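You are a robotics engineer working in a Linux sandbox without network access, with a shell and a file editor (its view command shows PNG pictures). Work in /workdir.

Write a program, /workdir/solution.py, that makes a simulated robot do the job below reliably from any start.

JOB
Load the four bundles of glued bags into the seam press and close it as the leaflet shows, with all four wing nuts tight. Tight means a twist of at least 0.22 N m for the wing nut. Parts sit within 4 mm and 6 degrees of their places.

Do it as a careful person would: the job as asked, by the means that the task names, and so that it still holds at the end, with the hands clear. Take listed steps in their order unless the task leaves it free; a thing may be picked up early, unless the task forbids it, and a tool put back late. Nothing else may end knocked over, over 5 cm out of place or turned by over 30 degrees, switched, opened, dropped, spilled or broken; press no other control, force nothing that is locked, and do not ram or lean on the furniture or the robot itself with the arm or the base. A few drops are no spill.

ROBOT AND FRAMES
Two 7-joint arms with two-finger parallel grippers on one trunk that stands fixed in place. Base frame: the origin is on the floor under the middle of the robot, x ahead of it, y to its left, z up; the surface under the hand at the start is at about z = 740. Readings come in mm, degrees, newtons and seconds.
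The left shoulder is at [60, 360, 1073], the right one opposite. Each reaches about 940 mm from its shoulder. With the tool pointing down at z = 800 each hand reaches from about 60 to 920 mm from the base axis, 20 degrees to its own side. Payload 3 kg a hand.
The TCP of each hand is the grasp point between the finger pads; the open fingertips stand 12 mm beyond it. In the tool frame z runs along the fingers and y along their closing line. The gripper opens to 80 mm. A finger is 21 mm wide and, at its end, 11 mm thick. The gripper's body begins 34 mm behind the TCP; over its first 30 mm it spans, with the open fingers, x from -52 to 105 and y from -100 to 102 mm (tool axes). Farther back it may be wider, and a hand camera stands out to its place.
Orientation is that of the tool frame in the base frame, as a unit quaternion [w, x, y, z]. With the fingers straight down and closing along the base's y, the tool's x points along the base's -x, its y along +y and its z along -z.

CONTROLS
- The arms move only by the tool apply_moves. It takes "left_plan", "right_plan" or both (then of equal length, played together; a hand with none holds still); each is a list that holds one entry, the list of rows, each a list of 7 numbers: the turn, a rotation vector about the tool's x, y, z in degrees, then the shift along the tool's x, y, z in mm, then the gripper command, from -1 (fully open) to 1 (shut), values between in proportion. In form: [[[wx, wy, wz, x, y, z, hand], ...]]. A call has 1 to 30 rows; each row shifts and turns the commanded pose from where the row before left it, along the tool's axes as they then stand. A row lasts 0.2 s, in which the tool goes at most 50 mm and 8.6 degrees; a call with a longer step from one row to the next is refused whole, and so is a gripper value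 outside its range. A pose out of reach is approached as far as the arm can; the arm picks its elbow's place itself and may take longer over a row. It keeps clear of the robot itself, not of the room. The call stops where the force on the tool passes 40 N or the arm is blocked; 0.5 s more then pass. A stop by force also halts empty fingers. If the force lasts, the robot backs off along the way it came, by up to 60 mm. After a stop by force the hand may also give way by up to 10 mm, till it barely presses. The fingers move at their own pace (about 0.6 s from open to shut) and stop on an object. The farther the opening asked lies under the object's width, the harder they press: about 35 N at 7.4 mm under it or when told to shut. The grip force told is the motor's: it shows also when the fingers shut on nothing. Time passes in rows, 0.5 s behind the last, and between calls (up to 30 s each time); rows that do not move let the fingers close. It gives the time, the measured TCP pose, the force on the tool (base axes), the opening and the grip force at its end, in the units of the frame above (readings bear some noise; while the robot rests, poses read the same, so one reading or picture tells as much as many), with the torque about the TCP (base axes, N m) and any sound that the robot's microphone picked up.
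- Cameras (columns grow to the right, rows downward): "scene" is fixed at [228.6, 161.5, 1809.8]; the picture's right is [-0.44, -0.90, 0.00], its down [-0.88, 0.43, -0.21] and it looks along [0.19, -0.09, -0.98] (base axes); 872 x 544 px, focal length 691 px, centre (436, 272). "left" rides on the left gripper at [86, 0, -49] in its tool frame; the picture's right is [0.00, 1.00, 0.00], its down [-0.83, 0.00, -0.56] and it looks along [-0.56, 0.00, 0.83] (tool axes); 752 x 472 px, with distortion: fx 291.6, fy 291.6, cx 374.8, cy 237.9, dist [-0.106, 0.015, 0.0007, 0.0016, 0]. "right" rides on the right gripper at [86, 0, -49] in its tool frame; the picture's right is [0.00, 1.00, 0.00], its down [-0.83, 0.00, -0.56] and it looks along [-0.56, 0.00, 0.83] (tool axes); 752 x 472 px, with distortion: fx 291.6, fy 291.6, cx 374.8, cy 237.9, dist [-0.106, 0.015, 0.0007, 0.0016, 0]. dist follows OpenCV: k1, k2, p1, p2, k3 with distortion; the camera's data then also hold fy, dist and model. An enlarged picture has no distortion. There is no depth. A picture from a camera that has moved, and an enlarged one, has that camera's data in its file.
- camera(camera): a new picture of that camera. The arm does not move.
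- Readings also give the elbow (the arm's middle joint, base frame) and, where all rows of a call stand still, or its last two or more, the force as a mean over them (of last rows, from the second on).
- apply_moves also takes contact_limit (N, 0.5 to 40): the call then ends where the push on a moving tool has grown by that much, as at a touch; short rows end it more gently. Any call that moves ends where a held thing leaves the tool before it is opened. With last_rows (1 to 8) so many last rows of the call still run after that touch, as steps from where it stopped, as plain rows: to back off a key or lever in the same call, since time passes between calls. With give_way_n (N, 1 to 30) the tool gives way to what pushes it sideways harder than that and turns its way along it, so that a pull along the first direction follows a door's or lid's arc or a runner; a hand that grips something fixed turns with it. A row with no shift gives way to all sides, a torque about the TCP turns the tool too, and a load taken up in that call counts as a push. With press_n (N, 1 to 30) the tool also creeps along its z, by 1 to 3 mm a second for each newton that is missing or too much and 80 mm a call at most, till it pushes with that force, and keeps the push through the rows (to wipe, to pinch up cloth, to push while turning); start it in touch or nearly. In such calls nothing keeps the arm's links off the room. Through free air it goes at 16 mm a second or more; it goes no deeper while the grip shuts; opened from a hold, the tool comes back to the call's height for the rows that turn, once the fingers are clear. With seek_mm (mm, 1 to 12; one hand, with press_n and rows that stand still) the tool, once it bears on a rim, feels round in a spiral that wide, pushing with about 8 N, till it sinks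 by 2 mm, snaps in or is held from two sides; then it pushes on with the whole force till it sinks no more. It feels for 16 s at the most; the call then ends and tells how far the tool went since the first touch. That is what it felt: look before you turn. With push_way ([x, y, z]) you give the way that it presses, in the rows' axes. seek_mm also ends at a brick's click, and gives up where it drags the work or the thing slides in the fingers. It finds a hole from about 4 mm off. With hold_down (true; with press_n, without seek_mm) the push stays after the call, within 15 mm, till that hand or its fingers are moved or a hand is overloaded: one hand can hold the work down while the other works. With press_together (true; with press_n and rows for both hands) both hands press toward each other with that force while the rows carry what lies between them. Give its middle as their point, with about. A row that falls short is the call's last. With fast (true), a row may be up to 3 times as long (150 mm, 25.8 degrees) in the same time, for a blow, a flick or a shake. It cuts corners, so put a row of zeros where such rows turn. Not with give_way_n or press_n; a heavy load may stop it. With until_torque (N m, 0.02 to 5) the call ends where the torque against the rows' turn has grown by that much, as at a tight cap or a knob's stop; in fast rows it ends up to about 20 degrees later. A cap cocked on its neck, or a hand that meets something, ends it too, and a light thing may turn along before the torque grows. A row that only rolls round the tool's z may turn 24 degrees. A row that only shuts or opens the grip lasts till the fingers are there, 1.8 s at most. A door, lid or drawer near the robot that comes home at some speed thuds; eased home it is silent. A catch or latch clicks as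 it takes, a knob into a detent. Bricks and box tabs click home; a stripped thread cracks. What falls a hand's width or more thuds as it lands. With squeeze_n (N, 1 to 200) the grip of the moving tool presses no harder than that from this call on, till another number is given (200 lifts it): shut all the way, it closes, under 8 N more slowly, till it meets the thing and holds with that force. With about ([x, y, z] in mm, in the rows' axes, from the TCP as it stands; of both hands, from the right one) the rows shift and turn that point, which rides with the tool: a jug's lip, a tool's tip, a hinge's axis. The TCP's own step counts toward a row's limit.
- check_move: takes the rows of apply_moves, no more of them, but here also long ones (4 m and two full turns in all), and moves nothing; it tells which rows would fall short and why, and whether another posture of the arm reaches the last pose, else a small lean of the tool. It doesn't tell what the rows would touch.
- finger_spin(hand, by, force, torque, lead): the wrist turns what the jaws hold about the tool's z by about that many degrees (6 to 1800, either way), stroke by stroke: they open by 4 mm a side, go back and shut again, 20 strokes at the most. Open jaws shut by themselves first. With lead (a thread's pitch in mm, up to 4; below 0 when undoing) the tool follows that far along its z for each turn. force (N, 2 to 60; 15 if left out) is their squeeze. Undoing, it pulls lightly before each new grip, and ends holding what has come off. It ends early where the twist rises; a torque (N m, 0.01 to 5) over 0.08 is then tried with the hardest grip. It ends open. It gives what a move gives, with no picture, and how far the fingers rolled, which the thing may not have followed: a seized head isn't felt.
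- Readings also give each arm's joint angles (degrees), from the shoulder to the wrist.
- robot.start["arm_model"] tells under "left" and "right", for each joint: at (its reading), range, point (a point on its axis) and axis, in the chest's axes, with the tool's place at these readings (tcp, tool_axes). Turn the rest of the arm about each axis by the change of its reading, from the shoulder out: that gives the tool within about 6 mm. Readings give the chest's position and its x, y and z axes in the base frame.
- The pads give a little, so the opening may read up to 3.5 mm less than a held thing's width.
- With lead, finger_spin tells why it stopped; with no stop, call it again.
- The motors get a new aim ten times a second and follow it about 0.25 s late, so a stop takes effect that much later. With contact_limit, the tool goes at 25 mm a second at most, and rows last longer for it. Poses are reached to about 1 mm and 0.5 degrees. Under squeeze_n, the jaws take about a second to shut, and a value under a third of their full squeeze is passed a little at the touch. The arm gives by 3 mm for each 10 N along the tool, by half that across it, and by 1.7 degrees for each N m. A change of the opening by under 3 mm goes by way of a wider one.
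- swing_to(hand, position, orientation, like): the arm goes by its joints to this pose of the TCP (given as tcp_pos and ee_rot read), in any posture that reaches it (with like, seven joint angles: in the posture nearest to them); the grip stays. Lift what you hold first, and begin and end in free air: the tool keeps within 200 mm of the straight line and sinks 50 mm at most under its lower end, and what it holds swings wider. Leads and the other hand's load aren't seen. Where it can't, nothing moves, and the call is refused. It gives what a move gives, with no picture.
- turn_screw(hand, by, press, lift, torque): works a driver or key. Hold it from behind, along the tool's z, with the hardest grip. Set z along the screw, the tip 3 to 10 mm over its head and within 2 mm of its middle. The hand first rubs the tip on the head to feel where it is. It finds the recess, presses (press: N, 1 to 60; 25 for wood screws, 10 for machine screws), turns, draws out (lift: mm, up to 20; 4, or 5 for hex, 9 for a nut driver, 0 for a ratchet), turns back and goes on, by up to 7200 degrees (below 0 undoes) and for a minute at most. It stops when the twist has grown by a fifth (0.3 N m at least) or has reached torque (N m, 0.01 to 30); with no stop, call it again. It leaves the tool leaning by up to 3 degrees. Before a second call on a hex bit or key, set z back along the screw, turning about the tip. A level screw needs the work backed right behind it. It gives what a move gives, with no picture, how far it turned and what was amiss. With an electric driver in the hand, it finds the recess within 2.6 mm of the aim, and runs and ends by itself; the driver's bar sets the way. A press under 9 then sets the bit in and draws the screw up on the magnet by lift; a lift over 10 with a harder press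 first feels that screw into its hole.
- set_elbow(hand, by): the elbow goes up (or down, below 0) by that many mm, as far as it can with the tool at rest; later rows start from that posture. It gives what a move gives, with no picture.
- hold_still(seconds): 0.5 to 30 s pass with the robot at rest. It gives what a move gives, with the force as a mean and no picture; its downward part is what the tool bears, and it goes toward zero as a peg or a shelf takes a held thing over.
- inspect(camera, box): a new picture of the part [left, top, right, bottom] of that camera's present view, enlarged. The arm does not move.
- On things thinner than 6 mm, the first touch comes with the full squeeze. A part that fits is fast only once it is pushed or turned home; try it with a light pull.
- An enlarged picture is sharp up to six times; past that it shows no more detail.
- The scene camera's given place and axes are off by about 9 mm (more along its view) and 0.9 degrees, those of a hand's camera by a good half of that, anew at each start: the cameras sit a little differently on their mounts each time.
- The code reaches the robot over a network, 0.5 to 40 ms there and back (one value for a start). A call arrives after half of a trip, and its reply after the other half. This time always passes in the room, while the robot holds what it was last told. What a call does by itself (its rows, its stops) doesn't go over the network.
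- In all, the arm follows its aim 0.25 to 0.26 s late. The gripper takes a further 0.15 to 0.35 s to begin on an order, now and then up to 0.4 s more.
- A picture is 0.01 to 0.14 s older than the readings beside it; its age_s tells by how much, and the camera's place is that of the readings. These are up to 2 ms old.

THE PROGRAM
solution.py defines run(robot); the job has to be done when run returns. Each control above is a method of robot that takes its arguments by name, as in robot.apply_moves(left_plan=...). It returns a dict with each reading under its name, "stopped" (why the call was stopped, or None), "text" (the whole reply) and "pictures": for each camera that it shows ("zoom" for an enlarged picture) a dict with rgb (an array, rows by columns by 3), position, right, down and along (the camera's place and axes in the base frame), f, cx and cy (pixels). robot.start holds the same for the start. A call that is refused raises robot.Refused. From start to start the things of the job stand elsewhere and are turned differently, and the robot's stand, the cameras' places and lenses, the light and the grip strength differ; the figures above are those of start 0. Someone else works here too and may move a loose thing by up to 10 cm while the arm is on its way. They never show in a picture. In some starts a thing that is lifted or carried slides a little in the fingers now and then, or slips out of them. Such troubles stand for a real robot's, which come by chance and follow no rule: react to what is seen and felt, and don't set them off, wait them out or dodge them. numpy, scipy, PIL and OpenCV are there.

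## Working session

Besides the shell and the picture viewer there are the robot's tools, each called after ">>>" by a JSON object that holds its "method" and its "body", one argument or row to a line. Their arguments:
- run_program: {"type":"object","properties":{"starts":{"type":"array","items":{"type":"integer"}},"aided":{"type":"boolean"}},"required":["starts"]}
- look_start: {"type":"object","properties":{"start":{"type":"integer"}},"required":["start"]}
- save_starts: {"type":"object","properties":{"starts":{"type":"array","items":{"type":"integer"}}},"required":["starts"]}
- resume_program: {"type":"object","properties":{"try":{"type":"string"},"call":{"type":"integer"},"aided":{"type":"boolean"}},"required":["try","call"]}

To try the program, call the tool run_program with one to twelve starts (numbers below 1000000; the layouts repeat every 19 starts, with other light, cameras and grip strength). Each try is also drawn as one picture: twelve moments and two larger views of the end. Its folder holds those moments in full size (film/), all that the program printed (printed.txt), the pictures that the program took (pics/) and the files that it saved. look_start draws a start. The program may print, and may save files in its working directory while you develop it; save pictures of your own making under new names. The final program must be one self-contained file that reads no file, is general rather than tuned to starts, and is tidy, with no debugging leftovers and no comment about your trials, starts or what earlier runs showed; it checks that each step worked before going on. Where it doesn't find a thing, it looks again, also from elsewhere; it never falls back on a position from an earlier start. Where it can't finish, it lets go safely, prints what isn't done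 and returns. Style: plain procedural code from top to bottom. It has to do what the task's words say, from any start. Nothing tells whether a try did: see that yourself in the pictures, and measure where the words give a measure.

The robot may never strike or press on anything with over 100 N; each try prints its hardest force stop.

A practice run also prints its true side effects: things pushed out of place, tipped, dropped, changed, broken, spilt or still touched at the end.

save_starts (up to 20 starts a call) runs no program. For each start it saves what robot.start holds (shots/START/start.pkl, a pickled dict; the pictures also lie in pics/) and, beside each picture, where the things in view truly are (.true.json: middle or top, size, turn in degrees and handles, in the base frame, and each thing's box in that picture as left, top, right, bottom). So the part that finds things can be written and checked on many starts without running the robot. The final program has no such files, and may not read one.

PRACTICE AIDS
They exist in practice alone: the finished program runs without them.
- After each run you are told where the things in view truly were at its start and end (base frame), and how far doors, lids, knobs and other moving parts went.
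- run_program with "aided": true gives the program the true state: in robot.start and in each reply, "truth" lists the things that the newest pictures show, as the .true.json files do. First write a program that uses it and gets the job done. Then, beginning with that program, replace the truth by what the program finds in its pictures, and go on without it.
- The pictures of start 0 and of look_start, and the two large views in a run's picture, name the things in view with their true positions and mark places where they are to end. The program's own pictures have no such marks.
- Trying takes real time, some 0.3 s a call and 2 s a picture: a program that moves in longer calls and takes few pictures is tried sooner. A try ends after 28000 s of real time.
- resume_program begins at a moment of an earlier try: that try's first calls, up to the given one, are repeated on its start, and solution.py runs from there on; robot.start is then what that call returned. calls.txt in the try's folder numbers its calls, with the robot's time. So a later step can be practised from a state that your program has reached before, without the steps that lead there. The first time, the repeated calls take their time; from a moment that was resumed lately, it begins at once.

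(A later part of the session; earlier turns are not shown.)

```bash
cd /workdir; cut -c1-230 runs/008_start0/printed.txt | sed 's/  */ /g'
```

```text
[5 7s] cal left [399.99 68.77 741.87 0.18 0.22 -88.93] 0.98 [ 0.8 9.6 30.4 112.5 10.4 85. 28.4]
[8 11s] cal left [397.28 69.38 741.72 0.04 0.08 -88.87] 0.87 [ 41. -26.8 2.7 152.7 1.7 54. 22.3]
[11 15s] cal left [394.81 72.98 741.38 0.07 0.04 -88.8 ] 0.95 [ 33.3 -23. -0.4 149.5 -0.2 53.6 -51.9]
[14 18s] cal left [397.67 77.68 741.23 0.03 -0.14 -88.75] 0.96 [ 33.3 -9.8 -1.2 136.7 -0.4 52.9 -117.6]
[17 22s] cal left [394.78 71.9 741.97 0.27 0.08 -88.83] 0.96 [ 50.9 3.3 -3.7 117.9 -11.1 81.4 -24. ]
[17 22s] mount [ 5.97 -0.97 1.74 -0.08 -0.25 0.25 399.45 73.22 739.82 -89.16] rms 0.55
[22 30s] cal right [403.08 76.15 746.53 -0.14 -0.31 -88.55] 0.98 [21.9 24.9 22.8 91.8 11.2 87.2 42. ]
[25 33s] cal right [398.65 75.46 747.58 -0.14 -0.5 -88.84] 0.98 [ 52. -6.1 4. 132.5 0.8 53.8 35.5]
[28 36s] cal right [399.17 73.36 747.38 0.56 -0.47 -88.76] 0.98 [ 50. -6.2 -2.6 132.7 0. 53.3 -37.4]
[31 40s] cal right [399.6 71.99 748.59 0.57 0.23 -88.86] 0.98 [ 47.8 5.6 -2.9 118.3 0.1 56.1 -105.2]
[34 44s] cal right [399.36 77.16 747.12 0.4 -0.28 -88.69] 0.97 [ 60. 23.7 -4.6 89. -6.2 90.8 -18.6]
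[34 44s] mount [ -4.05 -2.99 6.33 0.11 0.3 0.51 400.03 73.82 740.41 -89.08] rms 0.67
[40 53s] pick bundle [-1.01 0.86 -0.62 -0.01 0.03 -0.57] 1.0
[43 58s] touch False [ 1.29 3.73 -0.5 ]
[44 60s] opening 54.3 [ 0. 0.2 -0.4 -0.04 -0.01 0. ] 34.8
[45 63s] lifted 54.3 [-0.7 0. -0.7 -0.02 0.02 0.04]
[46 63s] in hand bundle [ 0.93 -1.71 0.53 -0.05 0.06 -0.51] 0.93 [-2.64 -0.04 22.58]
[49 71s] * apply_moves ['stopped in row 11 (left hand): touch']
[49 71s] touch True [-0.45 -3.16 9.28] [-0.8 1.1 -0.5 0.01 -0.02 -0.01]
[58 84s] pick bundle [ 0.84 -0.07 -0.18 0. 0.05 -0.03] 0.99
[61 90s] touch False [ 1.27 0.04 -1.1 ]
[62 92s] opening 54.2 [-1. 0.1 0. -0.02 -0.03 0.03] 35.1
[63 94s] lifted 54.2 [ 0.2 1.4 -0.8 0.02 -0.01 -0.03]
[64 94s] in hand bundle [-0.05 1.31 -0.63 -0. -0.05 -0.31] 0.96 [-0.05 -0.14 22.7 ]
[67 103s] * apply_moves ['stopped in row 16 (right hand): touch']
[67 103s] touch True [ 0.36 -2.14 2.29] [-0.4 0. -0.1 0. 0.01 -0.01]
[74 113s] pick middle board [-0.87 -0.87 -0.76 -0. -0.04 -0.15] 0.98
[77 119s] touch False [-3.15 -0.62 -1.6 ]
[78 120s] opening 15.7 [ 0.2 -0.7 -0.7 0.01 -0.06 -0.02] 35.1
[79 123s] lifted 15.7 [-0.4 -0.4 -1.4 0.02 0. 0. ]
[80 123s] in hand middle board [-0.12 2.98 0.94 0.17 0.08 -0.45] 0.88 [-0.59 -0.18 17.72]
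[83 128s] in hand middle board [ 0.1 0.08 0.05 0.01 -0.12 -0. ] 0.97 [-0.69 -0.1 17.67]
[86 132s] observer [ 0.47 -1.08 0.57 0.06 0.01 0.01] 0.85 [ 1.48 -0.17 116.72 1.01 -0.16 179.93] 0.61
[87 136s] touch False [ -2.23 -1.53 -12.63] [-0.9 -0.5 -1.7 0.02 0.01 -0.02]
[89 143s] * apply_moves ['stopped in row 29 (right hand): touch']
[89 143s] touch True [ -0.63 -1.83 -64.33] [-0.2 -0.8 0.3 -0.03 0.05 -0.02]
[98 155s] pick bundle [ 0.93 0.35 -0.2 -0. 0.01 0. ] 0.88
[101 160s] touch False [ 2.25 0.63 -1.6 ]
[102 162s] opening 54.3 [ 1.7 -0.1 0.2 -0.09 0. 0.04] 35.1
[103 165s] lifted 54.3 [ 0.8 0.1 -1.1 0.01 -0.02 0.03]
[104 165s] in hand bundle [-0.16 2.29 -0.96 0.02 -0.09 -0.04] 0.91 [ 0.44 -0.01 22.55]
[107 172s] * apply_moves ['stopped in row 8 (right hand): touch']
[107 172s] touch True [-1.73 3.59 6.79] [ 0.2 0.2 0.1 -0.04 -0.04 -0.02]
[114 181s] pick bundle [ 0.25 -0.15 -0.18 -0. 0.03 0.14] 0.98
[117 186s] touch False [ 1.15 2.35 -0.9 ]
[118 188s] opening 54.0 [-0.4 0.5 -0.3 -0.03 0.01 0.04] 34.6
[119 191s] lifted 54.0 [-0.3 0.4 -0.5 0.01 -0.05 0.03]
[120 191s] in hand bundle [-0.63 1.14 -0.18 0.15 -0.12 -0.03] 0.97 [ 1.72 0.08 22.46]
[123 199s] * apply_moves ['stopped in row 11 (right hand): touch']
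[123 199s] touch True [-1.14 -0.24 5.69] [-0.4 1.8 1.7 -0.19 -0.04 0.02]
[132 211s] pick top board [ 0.03 -0.89 1.01 0.04 0.07 -0.13] 0.89
[135 218s] touch False [-1.32 -1.49 -1.1 ]
[136 219s] opening 15.8 [-1.2 -1.2 2.4 0.27 -0.05 0.15] 34.4
[137 221s] lifted 15.8 [ 1. 0.3 -2.5 -0.04 -0.02 0.02]
[138 221s] in hand top board [ 0.04 -1.06 0.89 -0.27 -0.13 -0.57] 0.92 [ 1.69 0.09 22.99]
[141 227s] in hand top board [ 0.95 0.04 -0.09 0.02 0.07 0.05] 0.94 [ 0.74 0.13 23.08]
[144 230s] observer [0.68 0.4 0.61 0.06 0. 0.05] 0.47 [ 1.57 1.27 116.58 -0.06 -0.24 0.24] 0.65
[145 235s] touch False [ 0.45 0.96 -9.51] [-0.1 0.1 -2.9 -0.01 -0.03 -0.01]
[147 238s] * apply_moves ['stopped in row 15 (left hand): touch']
[147 238s] touch True [ 0.95 0.26 -35.01] [ 0. -0.8 -2.2 -0.05 0.01 0.01]
[156 248s] pick clamp bar [ 0.69 0.05 -0.2 0. 0. -0.19] 0.99
[158 251s] * apply_moves ['stopped in row 6 (left hand): the force on the tool passed its limit at 45 N (the readings are from after the stop); the commanded pose is now the measured one']
[159 252s] * apply_moves ['stopped in row 2 (left hand): touch']
[159 252s] touch True [ 2.95 -1.31 43.6 ]
[160 253s] opening 0.0 [-0.4 -0.6 1.4 0. 0.07 0. ] 27.2
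real 174.72350215911865
Traceback (most recent call last):
 File "solution.py", line 599, in run
 main(robot)
 ~~~~^^^^^^^
 File "solution.py", line 587, in main
 bar('left', truth('clamp')[0], bedL, -1)
 ~~~^^^^^^^^^^^^^^^^^^^^^^^^^^^^^^^^^^^^^
 File "solution.py", line 545, in bar
 held = pick(h, 'clamp bar', W, yaw, 2.5, 31, 160)
 File "solution.py", line 496, in pick
 assert o > 5
 ^^^^^
AssertionError
```

```bash
cd /workdir/dev; ls -la; cat p1_geom.py
```

```text
total 100
drwxr-xr-x 2 agent agent  4096 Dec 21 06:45 .
drwxr-xr-x 7 agent agent  4096 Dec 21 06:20 ..
-rw-r--r-- 1 agent agent   886 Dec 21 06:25 an1.py
-rw-r--r-- 1 agent agent  1412 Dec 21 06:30 an2.py
-rw-r--r-- 1 agent agent  1801 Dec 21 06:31 an3.py
-rw-r--r-- 1 agent agent  2143 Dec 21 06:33 an4.py
-rw-r--r-- 1 agent agent  1554 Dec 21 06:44 an5.py
-rw-r--r-- 1 agent agent  2592 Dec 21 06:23 base.py
-rw-r--r-- 1 agent agent  1893 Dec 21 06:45 dbg.py
-rw-r--r-- 1 agent agent  1384 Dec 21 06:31 dims.py
-rw-r--r-- 1 agent agent  4551 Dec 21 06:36 e1.py
-rw-r--r-- 1 agent agent  1063 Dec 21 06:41 e2.py
-rw-r--r-- 1 agent agent  6322 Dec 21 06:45 e3.py
-rw-r--r-- 1 agent agent  7059 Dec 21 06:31 fit.py
-rw-r--r-- 1 agent agent   852 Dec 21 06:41 gaps.py
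-rw-r--r-- 1 agent agent  1235 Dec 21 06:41 kin.py
-rw-r--r-- 1 agent agent 11321 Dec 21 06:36 p1_geom.py
-rw-r--r-- 1 agent agent  5966 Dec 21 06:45 p2_arm.py
-rw-r--r-- 1 agent agent  1487 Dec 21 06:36 show.py
"""Load the seam press: bundles, boards, clamp bars, washers and wing nuts, in the leaflet's order.

Lengths are in mm. A pose is a 4 x 4 matrix. A part's frame has its origin in the middle of its
underside, x along its length and z up.
"""
import cv2
import numpy as np
from scipy.optimize import least_squares
from scipy.spatial.transform import Rotation

# ---------------------------------------------------------------- poses


def frame(p=(0, 0, 0), R=np.eye(3)):
    T = np.eye(4)
    T[:3, :3], T[:3, 3] = R, p
    return T


def turn(axis, degrees):
    return Rotation.from_euler(axis, degrees, degrees=True).as_matrix()


def flat(p, yaw):
    return frame(p, turn('z', yaw))


def inv(T):
    return frame(-T[:3, :3].T @ T[:3, 3], T[:3, :3].T)


def put(T, points):
    return np.asarray(points, float) @ T[:3, :3].T + T[:3, 3]


def twist(d):
    """Pose from a shift and a rotation vector in degrees."""
    return frame(d[:3], Rotation.from_rotvec(d[3:], degrees=True).as_matrix())


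def untwist(T):
    return np.r_[T[:3, 3], Rotation.from_matrix(T[:3, :3]).as_rotvec(degrees=True)]


def shifted(T, d):
    return frame(T[:3, 3] + d, T[:3, :3])


def yaw_of(T):
    return np.degrees(np.arctan2(T[1, 0] - T[0, 1], T[0, 0] + T[1, 1]))


def lean_of(T):
    return np.degrees(np.arccos(min(1., abs(T[2, 2]))))


def nearest(angle, to, period=360):
    return to + (angle - to + period / 2) % period - period / 2


def apart(A, B):
    return np.linalg.norm(A[:2, 3] - B[:2, 3])


# ---------------------------------------------------------------- shapes


def box(x, y, z, lx, ly, h):
    return 'box', np.array([x - lx / 2, y - ly / 2, z]), np.array([x + lx / 2, y + ly / 2, z + h])


def rod(x, y, z, r, h, chamfer=0.):
    return 'rod', np.array([x, y, z], float), r, h, chamfer


def hole(x, y, z, r):
    return 'hole', np.array([x, y, z], float), r


def path(*corners):
    return 'path', np.array(corners, float)


def print_frame(x, y, z):
    return path((-x, -y, z), (x, -y, z), (x, y, z), (-x, y, z), (-x, -y, z))


CORNERS = [(-1, -1), (1, 1), (-1, 1), (1, -1)]
STUD_X, STUD_Y, STUD_TOP = 100, 56, 109
POCKET_Y = 36.7
SHAPE = {
    'bed': [box(0, 0, 0, 247.2, 163.2, 22.5), box(0, 0, 22.5, 139.2, 15.2, 10)]
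    + [box(85 * a, 30 * b, 22.5, 5.4, 27.4, 6) for a, b in CORNERS]
    + [rod(STUD_X * a, STUD_Y * b, 22.5, 3.85, STUD_TOP - 22.5, .9) for a, b in CORNERS],
    'middle board': [box(0, 0, 0, 236, 152, 6), box(0, 0, 6, 139.5, 15.8, 10.7)]
    + [box(85 * a, 30 * b, 6, 5.6, 28, 5.8) for a, b in CORNERS]
    + [hole(STUD_X * a, STUD_Y * b, 6, 5.3) for a, b in CORNERS],
    'top board': [box(0, 0, 0, 236, 152, 10), box(0, 0, 10, 139.3, 15.3, 21.7)]
    + [hole(STUD_X * a, STUD_Y * b, 10, 5.3) for a, b in CORNERS],
    'bundle': [box(0, 0, 0, 160, 55, 18)],
    'clamp bar': [box(0, 0, 0, 151.5, 24, 12), hole(-STUD_Y, 0, 12, 5.2), hole(STUD_Y, 0, 12, 5.2)],
    'washer': [rod(0, 0, 0, 11, 9), hole(0, 0, 9, 4.6)],
    'wing nut': [rod(0, 0, 0, 8.3, 11), hole(0, 0, 11, 4.3)]
    + [path((8 * a, 0, 1), (14.5 * a, 0, 2.5), (21 * a, 0, 11), (21 * a, 0, 19), (18.5 * a, 0, 23), (13 * a, 0, 23), (7.5 * a, 0, 11)) for a in (-1, 1)],
}


def line_points(a, b, step):
    a, b = np.array(a, float), np.array(b, float)
    length = np.linalg.norm(b - a)
    n = max(1, int(length / step + .137))
    return a + ((np.arange(n) + .5) / n)[:, None] * (b - a), np.tile((b - a) / length, (n, 1))


def ring_points(centre, r, step):
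    a = np.linspace(0, 2 * np.pi, max(12, int(2 * np.pi * r / step)), endpoint=False)
    return centre + r * np.c_[np.cos(a), np.sin(a), 0 * a], np.c_[-np.sin(a), np.cos(a), 0 * a]


def outline(shape, eye, step):
    """Points on the edges of a shape as seen from eye, and the edges' directions there."""
    edges = []
    for kind, *s in shape:
        if kind == 'box':
            lo, hi = s
            c = [(lo[0], lo[1]), (hi[0], lo[1]), (hi[0], hi[1]), (lo[0], hi[1])]
            edges += [line_points((*c[i - 1], hi[2]), (*c[i], hi[2]), 2 * step) for i in range(4)]
        elif kind == 'rod':
            c, r, h, chamfer = s
            edges.append(ring_points(c + [0, 0, h], r - chamfer, step / 2))
            d = eye[:2] - c[:2]
            if np.linalg.norm(d) > 3 * r:
                for a in np.arctan2(d[1], d[0]) + np.array([-1, 1]) * np.arccos(r / np.linalg.norm(d)):
                    foot = c + [r * np.cos(a), r * np.sin(a), 0]
                    edges.append(line_points(foot, foot + [0, 0, h - chamfer], step))
        elif kind == 'hole':
            edges.append(ring_points(s[0], s[1], step / 2))
        elif kind == 'path':
            edges += [line_points(a, b, step) for a, b in zip(s[0], s[0][1:])]
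    return np.vstack([e[0] for e in edges]), np.vstack([e[1] for e in edges])


def hidden(points, eye, shape, grow):
    """Which points the solids of a shape, grown by that much, hide from eye."""
    d = eye - points
    d[np.abs(d) < 1e-9] = 1e-9
    hit = np.zeros(len(points), bool)
    for kind, *s in shape:
        if kind == 'box':
            a, b = (s[0] - grow - points) / d, (s[1] + grow - points) / d
            t0, t1 = np.minimum(a, b).max(1), np.maximum(a, b).min(1)
        elif kind == 'rod':
            c, r, h, _ = s
            q = points[:, :2] - c[:2]
            A, B = (d[:, :2] ** 2).sum(1), (q * d[:, :2]).sum(1)
            root = np.sqrt(np.maximum(B * B - A * ((q * q).sum(1) - (r + grow) ** 2), 0))
            a, b = (c[2] - grow - points[:, 2]) / d[:, 2], (c[2] + h + grow - points[:, 2]) / d[:, 2]
            t0, t1 = np.maximum((-B - root) / A, np.minimum(a, b)), np.minimum((root - B) / A, np.maximum(a, b))
        else:
            continue
        hit |= (t0 < t1) & (t1 > 0) & (t0 < 1)
    return hit


def finger_shape(opening):
    return [piece for s in (-1, 1) for piece in (box(0, s * (opening / 2 + 6), -12, 21, 12, 24),
                                                  box(0, s * (opening / 2 + 10), -24, 21, 16, 16),
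                                                  box(0, s * (opening / 2 + 16), -40, 22, 22, 20))]


# ---------------------------------------------------------------- fitting shapes to pictures


def pixels(pic, points):
    """Where points, given in the camera's frame, show in its picture."""
    xy = points[:, :2] / np.maximum(points[:, 2:], 1.)
    if 'dist' in pic:
        k1, k2, p1, p2, k3 = pic['dist']
        x, y = xy.T
        r2 = np.minimum(x * x + y * y, 4.)
        k = 1 + r2 * (k1 + r2 * (k2 + r2 * k3))
        xy = np.c_[x * k + 2 * p1 * x * y + p2 * (r2 + 2 * x * x), y * k + p1 * (r2 + 2 * y * y) + 2 * p2 * x * y]
    return xy * [pic['f'], pic.get('fy', pic['f'])] + [pic['cx'], pic['cy']]


def sample(image, uv):
    uv = uv.astype(np.float32)
    return cv2.remap(image, uv[..., 0], uv[..., 1], cv2.INTER_CUBIC, borderMode=cv2.BORDER_REPLICATE)


def in_view(pic, points, margin=4):
    """Which points of the base frame lie inside the picture and are not behind a finger."""
    uv = pixels(pic, put(inv(pic['camera']), points))
    inside = (uv > margin).all(1) & (uv < np.array(pic['rgb'].shape[1::-1]) - 1 - margin).all(1)
    T = inv(pic['tool'])
    return inside & ~hidden(put(T, points), put(T, pic['camera'][:3, 3]), finger_shape(pic['opening']), .6)


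def edge_peaks(pic, uv, normal, reach):
    """Offsets and strengths of the colour edges along each normal, in half-pixel steps."""
    if 'soft' not in pic:
        pic['soft'] = cv2.GaussianBlur(np.log(pic['rgb'].astype(np.float32) + 40), (0, 0), .8)
    s = np.arange(-np.ceil(reach) - 1.5, np.ceil(reach) + 1.6, .5)
    across = uv[:, None] + s[None, :, None] * normal[:, None]
    along = (normal[:, ::-1] * [1, -1])[:, None]
    profile = sum(sample(pic['soft'], across + k * along) for k in (-1.5, 0, 1.5)) / 3
    slope = np.linalg.norm(profile[:, 2:] - profile[:, :-2], axis=2)
    a, b, c = slope[:, :-2], slope[:, 1:-1], slope[:, 2:]
    peak = (b > a) & (b >= c) & (b > .015)
    offset = s[2:-2] + .25 * (a - c) / np.minimum(a - 2 * b + c, -1e-6)
    return np.where(peak, offset, 0), np.where(peak, b, 0)


def best_shift(strength, J, sigma):
    """Random search for the change of pose that lays most outline points on edges."""
    rng = np.random.default_rng(0)
    some = slice(None, None, 1 + len(J) // 300)
    strength, J = np.minimum(strength[some], .3).astype(np.float32) ** .5, J[some]
    n = strength.shape[1]
    tries = rng.normal(size=(3000, 6)) * sigma * .7
    for blur, spread in ((6, .25), (4, .12), (3, .06), (2, .03), (2, 0)):
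        field = cv2.GaussianBlur(cv2.dilate(strength, np.ones((1, 3))), (4 * blur + 1, 1), blur / 1.5)
        field = np.pad(field, ((0, 0), (1, 1)))
        k = np.clip(np.rint(2 * tries @ J.T + (n + 1) / 2), 0, n + 1).astype(int)
        score = field[np.arange(len(J)), k].mean(1) * (1 - .005 * ((tries / sigma) ** 2).sum(1))
        best = tries[np.argsort(-score)[:30]]
        tries = np.vstack([best, np.repeat(best, 50, 0) + rng.normal(size=(1500, 6)) * sigma * spread])
    return best[0]


def fit(pic, shape, guess, sigma, covers=()):
    """Refine a pose on the picture's edges; sigma tells how unsure the guess is (shift, turn).

    Gives the pose and the share of the visible outline that lies on an edge.
    """
    sigma = np.array(sigma, float)
    prior = np.diag(sigma ** -2)
    to_camera, eye = inv(pic['camera']), pic['camera'][:3, 3]
    step = np.clip(4 * np.linalg.norm(eye - guess[:3, 3]) / pic['f'], .3, 2.5)
    d = np.zeros(6)
    for tolerance in (None, 4, 2.5, 1.5):
        T = guess @ twist(d)
        points, along = outline(shape, put(inv(T), eye), step)
        seen = ~hidden(points, put(inv(T), eye), shape, -.2) & in_view(pic, put(T, points))
        for other, pose in covers:
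            seen &= ~hidden(put(inv(pose) @ T, points), put(inv(pose), eye), other, .6)
        if seen.sum() < 12:
            return guess, 0.
        points, along = points[seen], along[seen]
        uv = pixels(pic, put(to_camera @ T, points))
        tangent = pixels(pic, put(to_camera @ T, points + .1 * along)) - uv
        normal = tangent[:, ::-1] * [1, -1] / np.maximum(np.linalg.norm(tangent, axis=1), 1e-9)[:, None]
        J = np.stack([((pixels(pic, put(to_camera @ guess @ twist(d + e), points)) - uv) * normal).sum(1) / .02
                      for e in .02 * np.eye(6)], 1)
        if tolerance is None:
            reach = np.clip(2 * np.percentile(np.linalg.norm(J * sigma, axis=1), 80), 5, 120)
            d = best_shift(edge_peaks(pic, uv, normal, reach)[1], J, sigma)
            continue
        offset, strength = edge_peaks(pic, uv, normal, tolerance)
        x, rows = np.zeros(6), np.arange(len(points))
        for tol in tolerance * np.array([1, .7, .5, .4]):
            miss = offset - (J @ x)[:, None]
            k = (np.sqrt(strength) * np.exp(-.5 * (miss / tol) ** 2)).argmax(1)
            weight = np.minimum(strength[rows, k] / .1, 1) / (1 + (2 * miss[rows, k] / tol) ** 2) ** 2 / (tol / 2 + 1) ** 2
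            x = np.linalg.solve((J.T * weight) @ J + prior, (J.T * weight) @ offset[rows, k] - prior @ d)
        d = d + x
    good = (np.abs(offset[rows, k] - J @ x) < 1.2) & (strength[rows, k] > .025)
    pic.setdefault('marks', []).append((uv + normal * (J @ x)[:, None], good))  # DEV
    return guess @ twist(d), good.mean()
```

```bash
cd /workdir/dev; cat p2_arm.py; cat dbg.py; cat e3.py; cat show.py
```

```text
# ---------------------------------------------------------------- arms and hand cameras

DOWN = np.diag([-1., 1, -1])
SIDE = {'left': 1, 'right': -1}
OTHER = {'left': 'right', 'right': 'left'}
MOUNT = frame((86, 0, -49), np.array([[0, -.8269, -.5624], [1, 0, 0], [0, -.5624, .8269]]))
TIP = 12
state = {}


def order(control, **arguments):
    """Call one of the robot's controls and keep its readings."""
    reply = getattr(state['robot'], control)(**arguments)
    state['readings'].update(reply)
    state['calls'] = state.get('calls', 0) + 1  # DEV
    note_call(control, reply)  # DEV
    return reply


def reading(hand, name):
    return np.array(state['readings'][hand + '_' + name], float)


def tool(hand):
    return frame(reading(hand, 'tcp_pos'), Rotation.from_quat(np.roll(reading(hand, 'ee_rot'), -1)).as_matrix())


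def tool_at(p, yaw, tilt=0.):
    return frame(p, turn('z', yaw) @ turn('y', tilt) @ DOWN)


def bearing(hand, p):
    return np.degrees(np.arctan2(p[1] - 360 * SIDE[hand], p[0] - 60))


def radius(hand, p):
    return np.hypot(p[1] - 360 * SIDE[hand], p[0] - 60)


def easy_yaw(hand, p):
    """The tool's yaw at which the wrist is in the middle of its range."""
    return bearing(hand, p) - 45 * SIDE[hand]


def tool_yaw(hand, T):
    return nearest(np.degrees(np.arctan2(-T[0, 1], T[1, 1])), easy_yaw(hand, T[:3, 3]))


def play(hand, rows, **options):
    """Run rows of (turn, shift) with the hand's present grip, till they end or the call is stopped."""
    rows = [[float(v) for v in row] + [state['grip'][hand]] for row in rows]
    for first in range(0, len(rows), 30):
        reply = order('apply_moves', **{hand + '_plan': [rows[first:first + 30]]}, **options)
        if reply['stopped']:
            break
    return reply


def rows_to(hand, start, goal, pace):
    """Rows along a straight line, eased in and out, that turn the wrist the way that it can go."""
    yaws = [tool_yaw(hand, T) for T in (start, goal)]
    leans = [turn('z', -yaw) @ T[:3, :3] for yaw, T in zip(yaws, (start, goal))]
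    lean = Rotation.from_matrix(leans[0].T @ leans[1]).as_rotvec(degrees=True)
    shift = goal[:3, 3] - start[:3, 3]
    size = max(np.linalg.norm(shift) / 45, (abs(yaws[1] - yaws[0]) + np.linalg.norm(lean)) / 8) / pace
    n = int(np.ceil(size)) + (2 if size > 1 else 0)
    weights = np.ones(max(n, 1))
    if n > 2:
        weights[[0, -1]] = .4
    rows, last = [], start
    for t in np.cumsum(weights) / weights.sum():
        here = frame(start[:3, 3] + t * shift,
                     turn('z', yaws[0] + t * (yaws[1] - yaws[0])) @ leans[0] @ twist(np.r_[0, 0, 0, t * lean])[:3, :3])
        rows.append(np.roll(untwist(inv(last) @ here), 3))
        last = here
    return rows


def go(hand, *goals, pace=1., **options):
    """Move the tool through these poses and let it settle."""
    rows, start = [], tool(hand)
    for goal in goals:
        rows += rows_to(hand, start, goal, pace)
        start = goal
    return play(hand, rows + [np.zeros(6)] * 2, **options)


def swing(hand, goal):
    """Move by the joints to a pose in free air, ending with the elbow straight up."""
    p = goal[:3, 3] - 207 * goal[:3, 2]
    out, up = radius(hand, p) - 88, p[2] - 1073
    d = np.clip(np.hypot(out, up), 210, 715)
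    shoulder = 75.4 - np.degrees(np.arctan2(up, out) + np.arccos((327 ** 2 + d * d - 393 ** 2) / (654 * d)))
    elbow = 206.7 - np.degrees(np.arccos((327 ** 2 + 393 ** 2 - d * d) / (654 * 393)))
    like = [-SIDE[hand] * bearing(hand, p), shoulder, 0, elbow, 0, 180 - shoulder - elbow,
            SIDE[hand] * (tool_yaw(hand, goal) - bearing(hand, p))]
    order('swing_to', hand=hand, position=goal[:3, 3].tolist(), like=[float(q) for q in like],
          orientation=np.roll(Rotation.from_matrix(goal[:3, :3]).as_quat(), 1).tolist())
    order('hold_still', seconds=.5)


def feel_down(hand, depth, step, limit, **options):
    """Lower the tool by depth, or less where it touches; tells whether it touched."""
    n = max(1, int(np.ceil(depth / step)))
    row = np.r_[0, 0, 0, tool(hand)[:3, :3].T @ [0, 0, -depth / n]]
    return bool(play(hand, [row] * n, contact_limit=limit, **options)['stopped'])


def open_to(hand, opening, **options):
    state['grip'][hand] = float(np.clip(1 - opening / 40, -1, 1))
    play(hand, [np.zeros(6)] * 2, **options)
    return float(reading(hand, 'opening'))


def look(hand, at=None, width=None):
    """A picture of the hand's camera, enlarged to about that width round a point if one is given."""
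    T = tool(hand)
    if at is None:
        pic = order('camera', camera=hand)['pictures'][hand]
    else:
        lens = state['lens'][hand]
        point = put(inv(T @ state['mount'][hand]), [at])
        size = np.array(lens['rgb'].shape[1::-1])
        half = np.minimum(max(lens['f'] * width / max(point[0, 2], 1) / 2, size[0] / 12) * size / size[0], size / 2)
        middle = np.clip(pixels(lens, point)[0], half, size - half)
        pic = order('inspect', camera=hand, box=[int(v) for v in np.r_[middle - half, middle + half]])['pictures']['zoom']
    told = frame(pic['position'], np.array([pic['right'], pic['down'], pic['along']]).T)
    T = T @ twist(untwist(inv(T) @ told @ inv(MOUNT)) / 2)
    pic = dict(pic, hand=hand, tool=T, camera=T @ state['mount'][hand], opening=float(reading(hand, 'opening')))
    keep(pic)  # DEV
    return pic


def aimed_at(point, distance, yaw, tilt=0., below=0.):
    """The tool's pose from which its camera sees a point, that many degrees under the picture's middle."""
    R = tool_at((0, 0, 0), yaw, tilt)[:3, :3]
    ray = R @ MOUNT[:3, :3] @ turn('x', -below)[:, 2]
    return frame(np.asarray(point) - distance * ray - R @ MOUNT[:3, 3], R)


def begin(robot):
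    state.update(robot=robot, readings=dict(robot.start), mount={hand: MOUNT for hand in SIDE},
                 lens={hand: robot.start['pictures'].get(hand) for hand in SIDE},
                 grip={hand: -1. for hand in SIDE})


import pickle, time
PICS = []
T_START = time.time()
def log(*a):
    with np.printoptions(precision=2, suppress=True, linewidth=200):
        print(f"[{state.get('calls', 0)} {state['readings']['time']:.0f}s]", *[round(float(v), 2) if isinstance(v, (float, np.floating)) else v for v in a], flush=True)
def extra(reply):
    return [l for l in reply['text'].split('\n') if not l.startswith(('time', 'left_', 'right_', 'chest')) and 'joints allow' not in l]
def note_call(control, reply):
    e = [l.replace("; the commanded pose now lies on the row's line, as far along as the tool got", '').replace('the force on the tool changed by as much as was asked', 'touch') for l in extra(reply) if not l.startswith(('stops so far', 'hardest press', 'taken')) and 'times; it has' not in l]
    if e: log('    *', control, e)
    if 'left_elbow' in reply:
        y = reply['left_elbow'][1]
        if y > max(410, state.get('elbow_y', 0)) + 3:
            state['elbow_y'] = y; log('    ! left elbow', reading('left', 'elbow'), reading('left', 'joint angles'))
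def keep(pic):
    pic['call'] = state['calls']
    pic['truth'] = state['readings'].get('truth')
    PICS.append(pic)
def dump():
    out = []
    for p in PICS:
        q = {k: v for k, v in p.items() if k not in ('soft', 'rgb', 'maps')}
        q['png'] = cv2.imencode('.jpg', p['rgb'], [cv2.IMWRITE_JPEG_QUALITY, 97, cv2.IMWRITE_JPEG_SAMPLING_FACTOR, cv2.IMWRITE_JPEG_SAMPLING_FACTOR_444])[1]
        out.append(q)
    pickle.dump(out, open('pics.pkl', 'wb'))
    pickle.dump({k: v for k, v in state.items() if k not in ('robot', 'readings')}, open('state.pkl', 'wb'))
    print('real', time.time() - T_START)
def truth(name):
    return [flat([*t['centre'][:2], t['foot_top_z'][0]], t['yaw']) for t in state['robot'].start['truth'] if name in t['name']]
def ft(hand):
    return np.r_[reading(hand, 'force'), reading(hand, 'torque')]

def calibrate(hand, bed):
    views = []
    centre = put(bed, [0, 0, 45])
    for yaw, tilt in ((0, 30), (-20, 0), (-85, 0), (-150, 0), (-75, 25)):
        swing(hand, aimed_at(centre, 330, yaw * SIDE[hand], tilt, -6))
        pic = look(hand, centre, 400)
        T, q = fit(pic, SHAPE['bed'], bed, [7, 7, 5, .7, .7, 1.5])
        log('cal', hand, untwist(T), q, reading(hand, 'joint angles'))
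        views.append((pic['tool'], inv(pic['camera']) @ T))
    def miss(x):
        B = flat(x[6:9], x[9])
        out = [untwist(inv(G) @ B @ inv(C) @ inv(MOUNT @ twist(x[:6]))) / [.5, .5, .5, .1, .1, .1] for G, C in views]
        return np.r_[np.ravel(out), x[:3] / 4, x[3:6] / .5, (x[8] - 740) / 1.]
    s = least_squares(miss, np.r_[np.zeros(6), bed[:3, 3], yaw_of(bed)], loss='soft_l1', f_scale=2)
    log('mount', s.x, 'rms', np.sqrt((s.fun ** 2).mean()))
    state['mount'][hand] = MOUNT @ twist(s.x[:6])
    return flat(s.x[6:9], s.x[9])

def rise(hand, z=950):
    if tool(hand)[2, 3] < z - 5:
        go(hand, shifted(tool(hand), [0, 0, z - tool(hand)[2, 3]]))
def park(hand):
    G = tool_at([560, 340 * SIDE[hand], 1230], -45 * SIDE[hand])
    if np.linalg.norm(tool(hand)[:3, 3] - G[:3, 3]) > 20:
        rise(hand)
        swing(hand, G)

def pick(hand, name, W, yaw, tipz, opening, width):
    park(OTHER[hand])
    G = tool_at(put(W, [0, 0, tipz + TIP]), yaw)
    rel = inv(W) @ G
    rise(hand)
    swing(hand, shifted(G, [0, 0, 190 - tipz]))
    go(hand, shifted(G, [0, 0, 130 if width > 100 else 50]))
    pic = look(hand, None if width > 200 else put(W, [0, 0, 10]), width * 2)
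    W2, q = fit(pic, SHAPE[name], W, [2, 2, 1, .2, .2, 1.5])
    log('pick', name, untwist(inv(W) @ W2), q)
    G = flat(W2[:3, 3], yaw_of(W2)) @ rel
    G[2, 3] = 740 + tipz + TIP
    open_to(hand, opening)
    go(hand, shifted(G, [0, 0, 20]))
    log('touch', feel_down(hand, 20, 2, 4), tool(hand)[:3, 3] - G[:3, 3])
    held = inv(tool(hand)) @ flat(W2[:3, 3], yaw_of(W2))
    o = open_to(hand, 0)
    log('opening', o, ft(hand), reading(hand, 'gripper_force'))
    assert o > 5
    go(hand, shifted(tool(hand), [0, 0, 900 - 752]), pace=.6)
    log('lifted', reading(hand, 'opening'), ft(hand))
    return held

def in_hand(hand, name, held, width=None):
    pic = look(hand, None if width is None else put(tool(hand) @ held, [0, 0, 5]), width)
    W, q = fit(pic, SHAPE[name], pic['tool'] @ held, [1.5, 1.5, 1.5, 1, 1, 1])
    new = inv(pic['tool']) @ W
    log('in hand', name, untwist(inv(held) @ new), q, new[:3, 3])
    return new

def bundle(h, W, bed, side, z):
    yaw = nearest(yaw_of(W), -90 * SIDE[h], 180)
    held = pick(h, 'bundle', W, yaw, 11, 61, 160)
    in_hand(h, 'bundle', held)
    held = inv(tool_at([0, 0, 0], 0)) @ flat([0, 0, -23], 0)
    goal = flat(put(bed, [0, POCKET_Y * side, z]), nearest(yaw_of(bed), -90 * SIDE[h], 180)) @ inv(held)
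    go(h, shifted(goal, [0, 0, 130]))
    go(h, shifted(goal, [0, 0, 14]), pace=.5)
    log('touch', feel_down(h, 18, 1, 4), tool(h)[:3, 3] - goal[:3, 3], ft(h))
    open_to(h, 61)
    go(h, shifted(goal, [0, 0, 130]), pace=.6)

def board(h, name, W, bed, z, tipz):
    yaw = nearest(yaw_of(W), -90 * SIDE[h], 180)
    W = flat(W[:3, 3], yaw)
    held = pick(h, name, W, yaw, tipz, 40, 300)
    held = in_hand(h, name, held)
    goal = flat(put(bed, [0, 0, STUD_TOP]), nearest(yaw_of(bed), -90 * SIDE[h], 180)) @ inv(held)
    go(h, shifted(goal, [0, 0, 40]), pace=.6)
    go(h, shifted(goal, [0, 0, 8]))
    held = in_hand(h, name, held)
    o = OTHER[h]
    swing(o, aimed_at(put(bed, [0, 0, 80]), 400, 90 * SIDE[h], -15, -8))
    pic = look(o, put(bed, [0, 0, 80]), 380)
    B, q = fit(pic, SHAPE['bed'], bed, [2, 2, 2, .3, .3, .5], [(SHAPE[name], tool(h) @ held)])
    P, q2 = fit(pic, SHAPE[name], tool(h) @ held, [2, 2, 2, .7, .7, .7], [(finger_shape(16), tool(h))])
    log('observer', untwist(inv(bed) @ B), q, untwist(inv(B) @ P), q2)
    log('touch', feel_down(h, 20, 1, 4), tool(h)[:3, 3] - goal[:3, 3], ft(h))
    look(o, put(bed, [0, 0, 80]), 380)
    log('touch', feel_down(h, STUD_TOP - z - 8, 2, 5, give_way_n=2), tool(h)[:3, 3] - goal[:3, 3], ft(h))
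    look(o, put(bed, [0, 0, 80]), 380)
    open_to(h, 22)
    go(h, shifted(goal, [0, 0, 80]))

def bar(h, W, bed, end):
    yaw = nearest(yaw_of(W) + 90, -90 * SIDE[h], 180)
    W = flat(W[:3, 3], yaw)
    held = pick(h, 'clamp bar', W, yaw, 2.5, 31, 160)
    held = in_hand(h, 'clamp bar', held)
    goal = flat(put(bed, [STUD_X * end, 0, STUD_TOP]), nearest(yaw_of(bed) + 90, 0, 180)) @ inv(held)
    go(h, shifted(goal, [0, 0, 40]), pace=.6)
    look(h)
    go(h, shifted(goal, [0, 25, 8]))
    look(h)
    go(h, shifted(goal, [0, 0, 8]))
    held = in_hand(h, 'clamp bar', held)
    log('touch', feel_down(h, 40, 1, 4), tool(h)[:3, 3] - goal[:3, 3], ft(h))
    look(h)
    open_to(h, 32)
    go(h, shifted(goal, [0, 0, 80]))

def washer(h, W, bed, c):
    held = pick(h, 'washer', flat(W[:3, 3], 0), 0, 2, 30, 40)
    held = in_hand(h, 'washer', held, 60)
    goal = tool_at(put(bed, [STUD_X * c[0], STUD_Y * c[1], STUD_TOP + held[2, 3]]), 0)
    goal = shifted(goal, -goal[:3, :3] @ [held[0, 3], held[1, 3], 0])
    go(h, shifted(goal, [0, 0, 40]), pace=.6)
    look(h)
    go(h, shifted(goal, [0, 0, 8]))
    look(h)
    held = in_hand(h, 'washer', held, 70)
    log('touch', feel_down(h, 28, 1, 4), tool(h)[:3, 3] - goal[:3, 3], ft(h))
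    in_hand(h, 'washer', held, 70)
    open_to(h, 32)
    go(h, shifted(goal, [0, 0, 80]))

def main(robot):
    bed0 = truth('bed')[0]
    park('right')
    bedL = calibrate('left', bed0)
    park('left')
    bedR = calibrate('right', bed0)
    B = truth('bundle')
    bundle('left', B[0], bedL, 1, 22)
    bundle('right', B[1], bedR, -1, 22)
    board('right', 'middle board', truth('middle')[0], bedR, 40, 7.5)
    bundle('right', B[2], bedR, 1, 46)
    bundle('right', B[3], bedR, -1, 46)
    board('left', 'top board', truth('green')[0], bedL, 64, 14)
    bar('left', truth('clamp')[0], bedL, -1)
    bar('right', truth('clamp')[1], bedR, 1)
    Ws = truth('washer')
    washer('left', Ws[1], bedL, (-1, -1))
    washer('left', Ws[3], bedL, (-1, 1))
    washer('right', Ws[0], bedR, (1, 1))
    washer('right', Ws[2], bedR, (1, -1))
    rise('right')

def run(robot):
    begin(robot)
    try:
        main(robot)
    finally:
        dump()
import sys,pickle,glob,cv2,numpy as np
def load(run):
    d=glob.glob(f'/workdir/runs/{int(run):03d}_*')[0]
    P=pickle.load(open(d+'/pics.pkl','rb'))
    for p in P: p['rgb']=cv2.imdecode(p['png'],1)
    return P
def draw(p,marks=True,k=1):
    im=cv2.resize(p['rgb'],None,fx=k,fy=k,interpolation=cv2.INTER_CUBIC)[:,:,::-1].copy()
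    for uv,good in (p.get('marks',[]) if marks else []):
        for u,g in zip(uv,good):
            u=np.rint((u+.5)*k-.5).astype(int)
            cv2.circle(im,(int(u[0]),int(u[1])),1 if k>1 else 0,(255,255,0) if g else (0,0,255),-1)
            if k==1 and 0<=u[1]<im.shape[0] and 0<=u[0]<im.shape[1]-1: im[u[1],u[0]+1]=(255,255,0) if g else (0,0,255)
    cv2.putText(im,str(p.get('call','')),(5,20),0,.7,(255,0,255),2)
    return im
def sheet(ims,n=2,name='/workdir/pics/a.png',scale=1):
    h,w=ims[0].shape[:2]
    ims=[cv2.resize(i,(int(w*scale),int(h*scale)),interpolation=cv2.INTER_AREA) for i in ims]
    n=min(n,len(ims))
    while len(ims)%n: ims.append(ims[0]*0)
    cv2.imwrite(name,np.vstack([np.hstack(ims[i:i+n]) for i in range(0,len(ims),n)]))
if __name__=='__main__':
    P=load(sys.argv[1]); print([p['call'] for p in P])
    a=[x for x in sys.argv[2:] if x!='n']
    sel=[p for p in P if not a or any((int(x.split('-')[0])<=p['call']<=int(x.split('-')[-1])) for x in a)]
    n=len(sel)
    sheet([draw(p,'n' not in sys.argv) for p in sel],2 if n<=6 else 3 if n<=12 else 4,scale=1 if n<=4 else .85 if n<=6 else .66 if n<=12 else .5)
```

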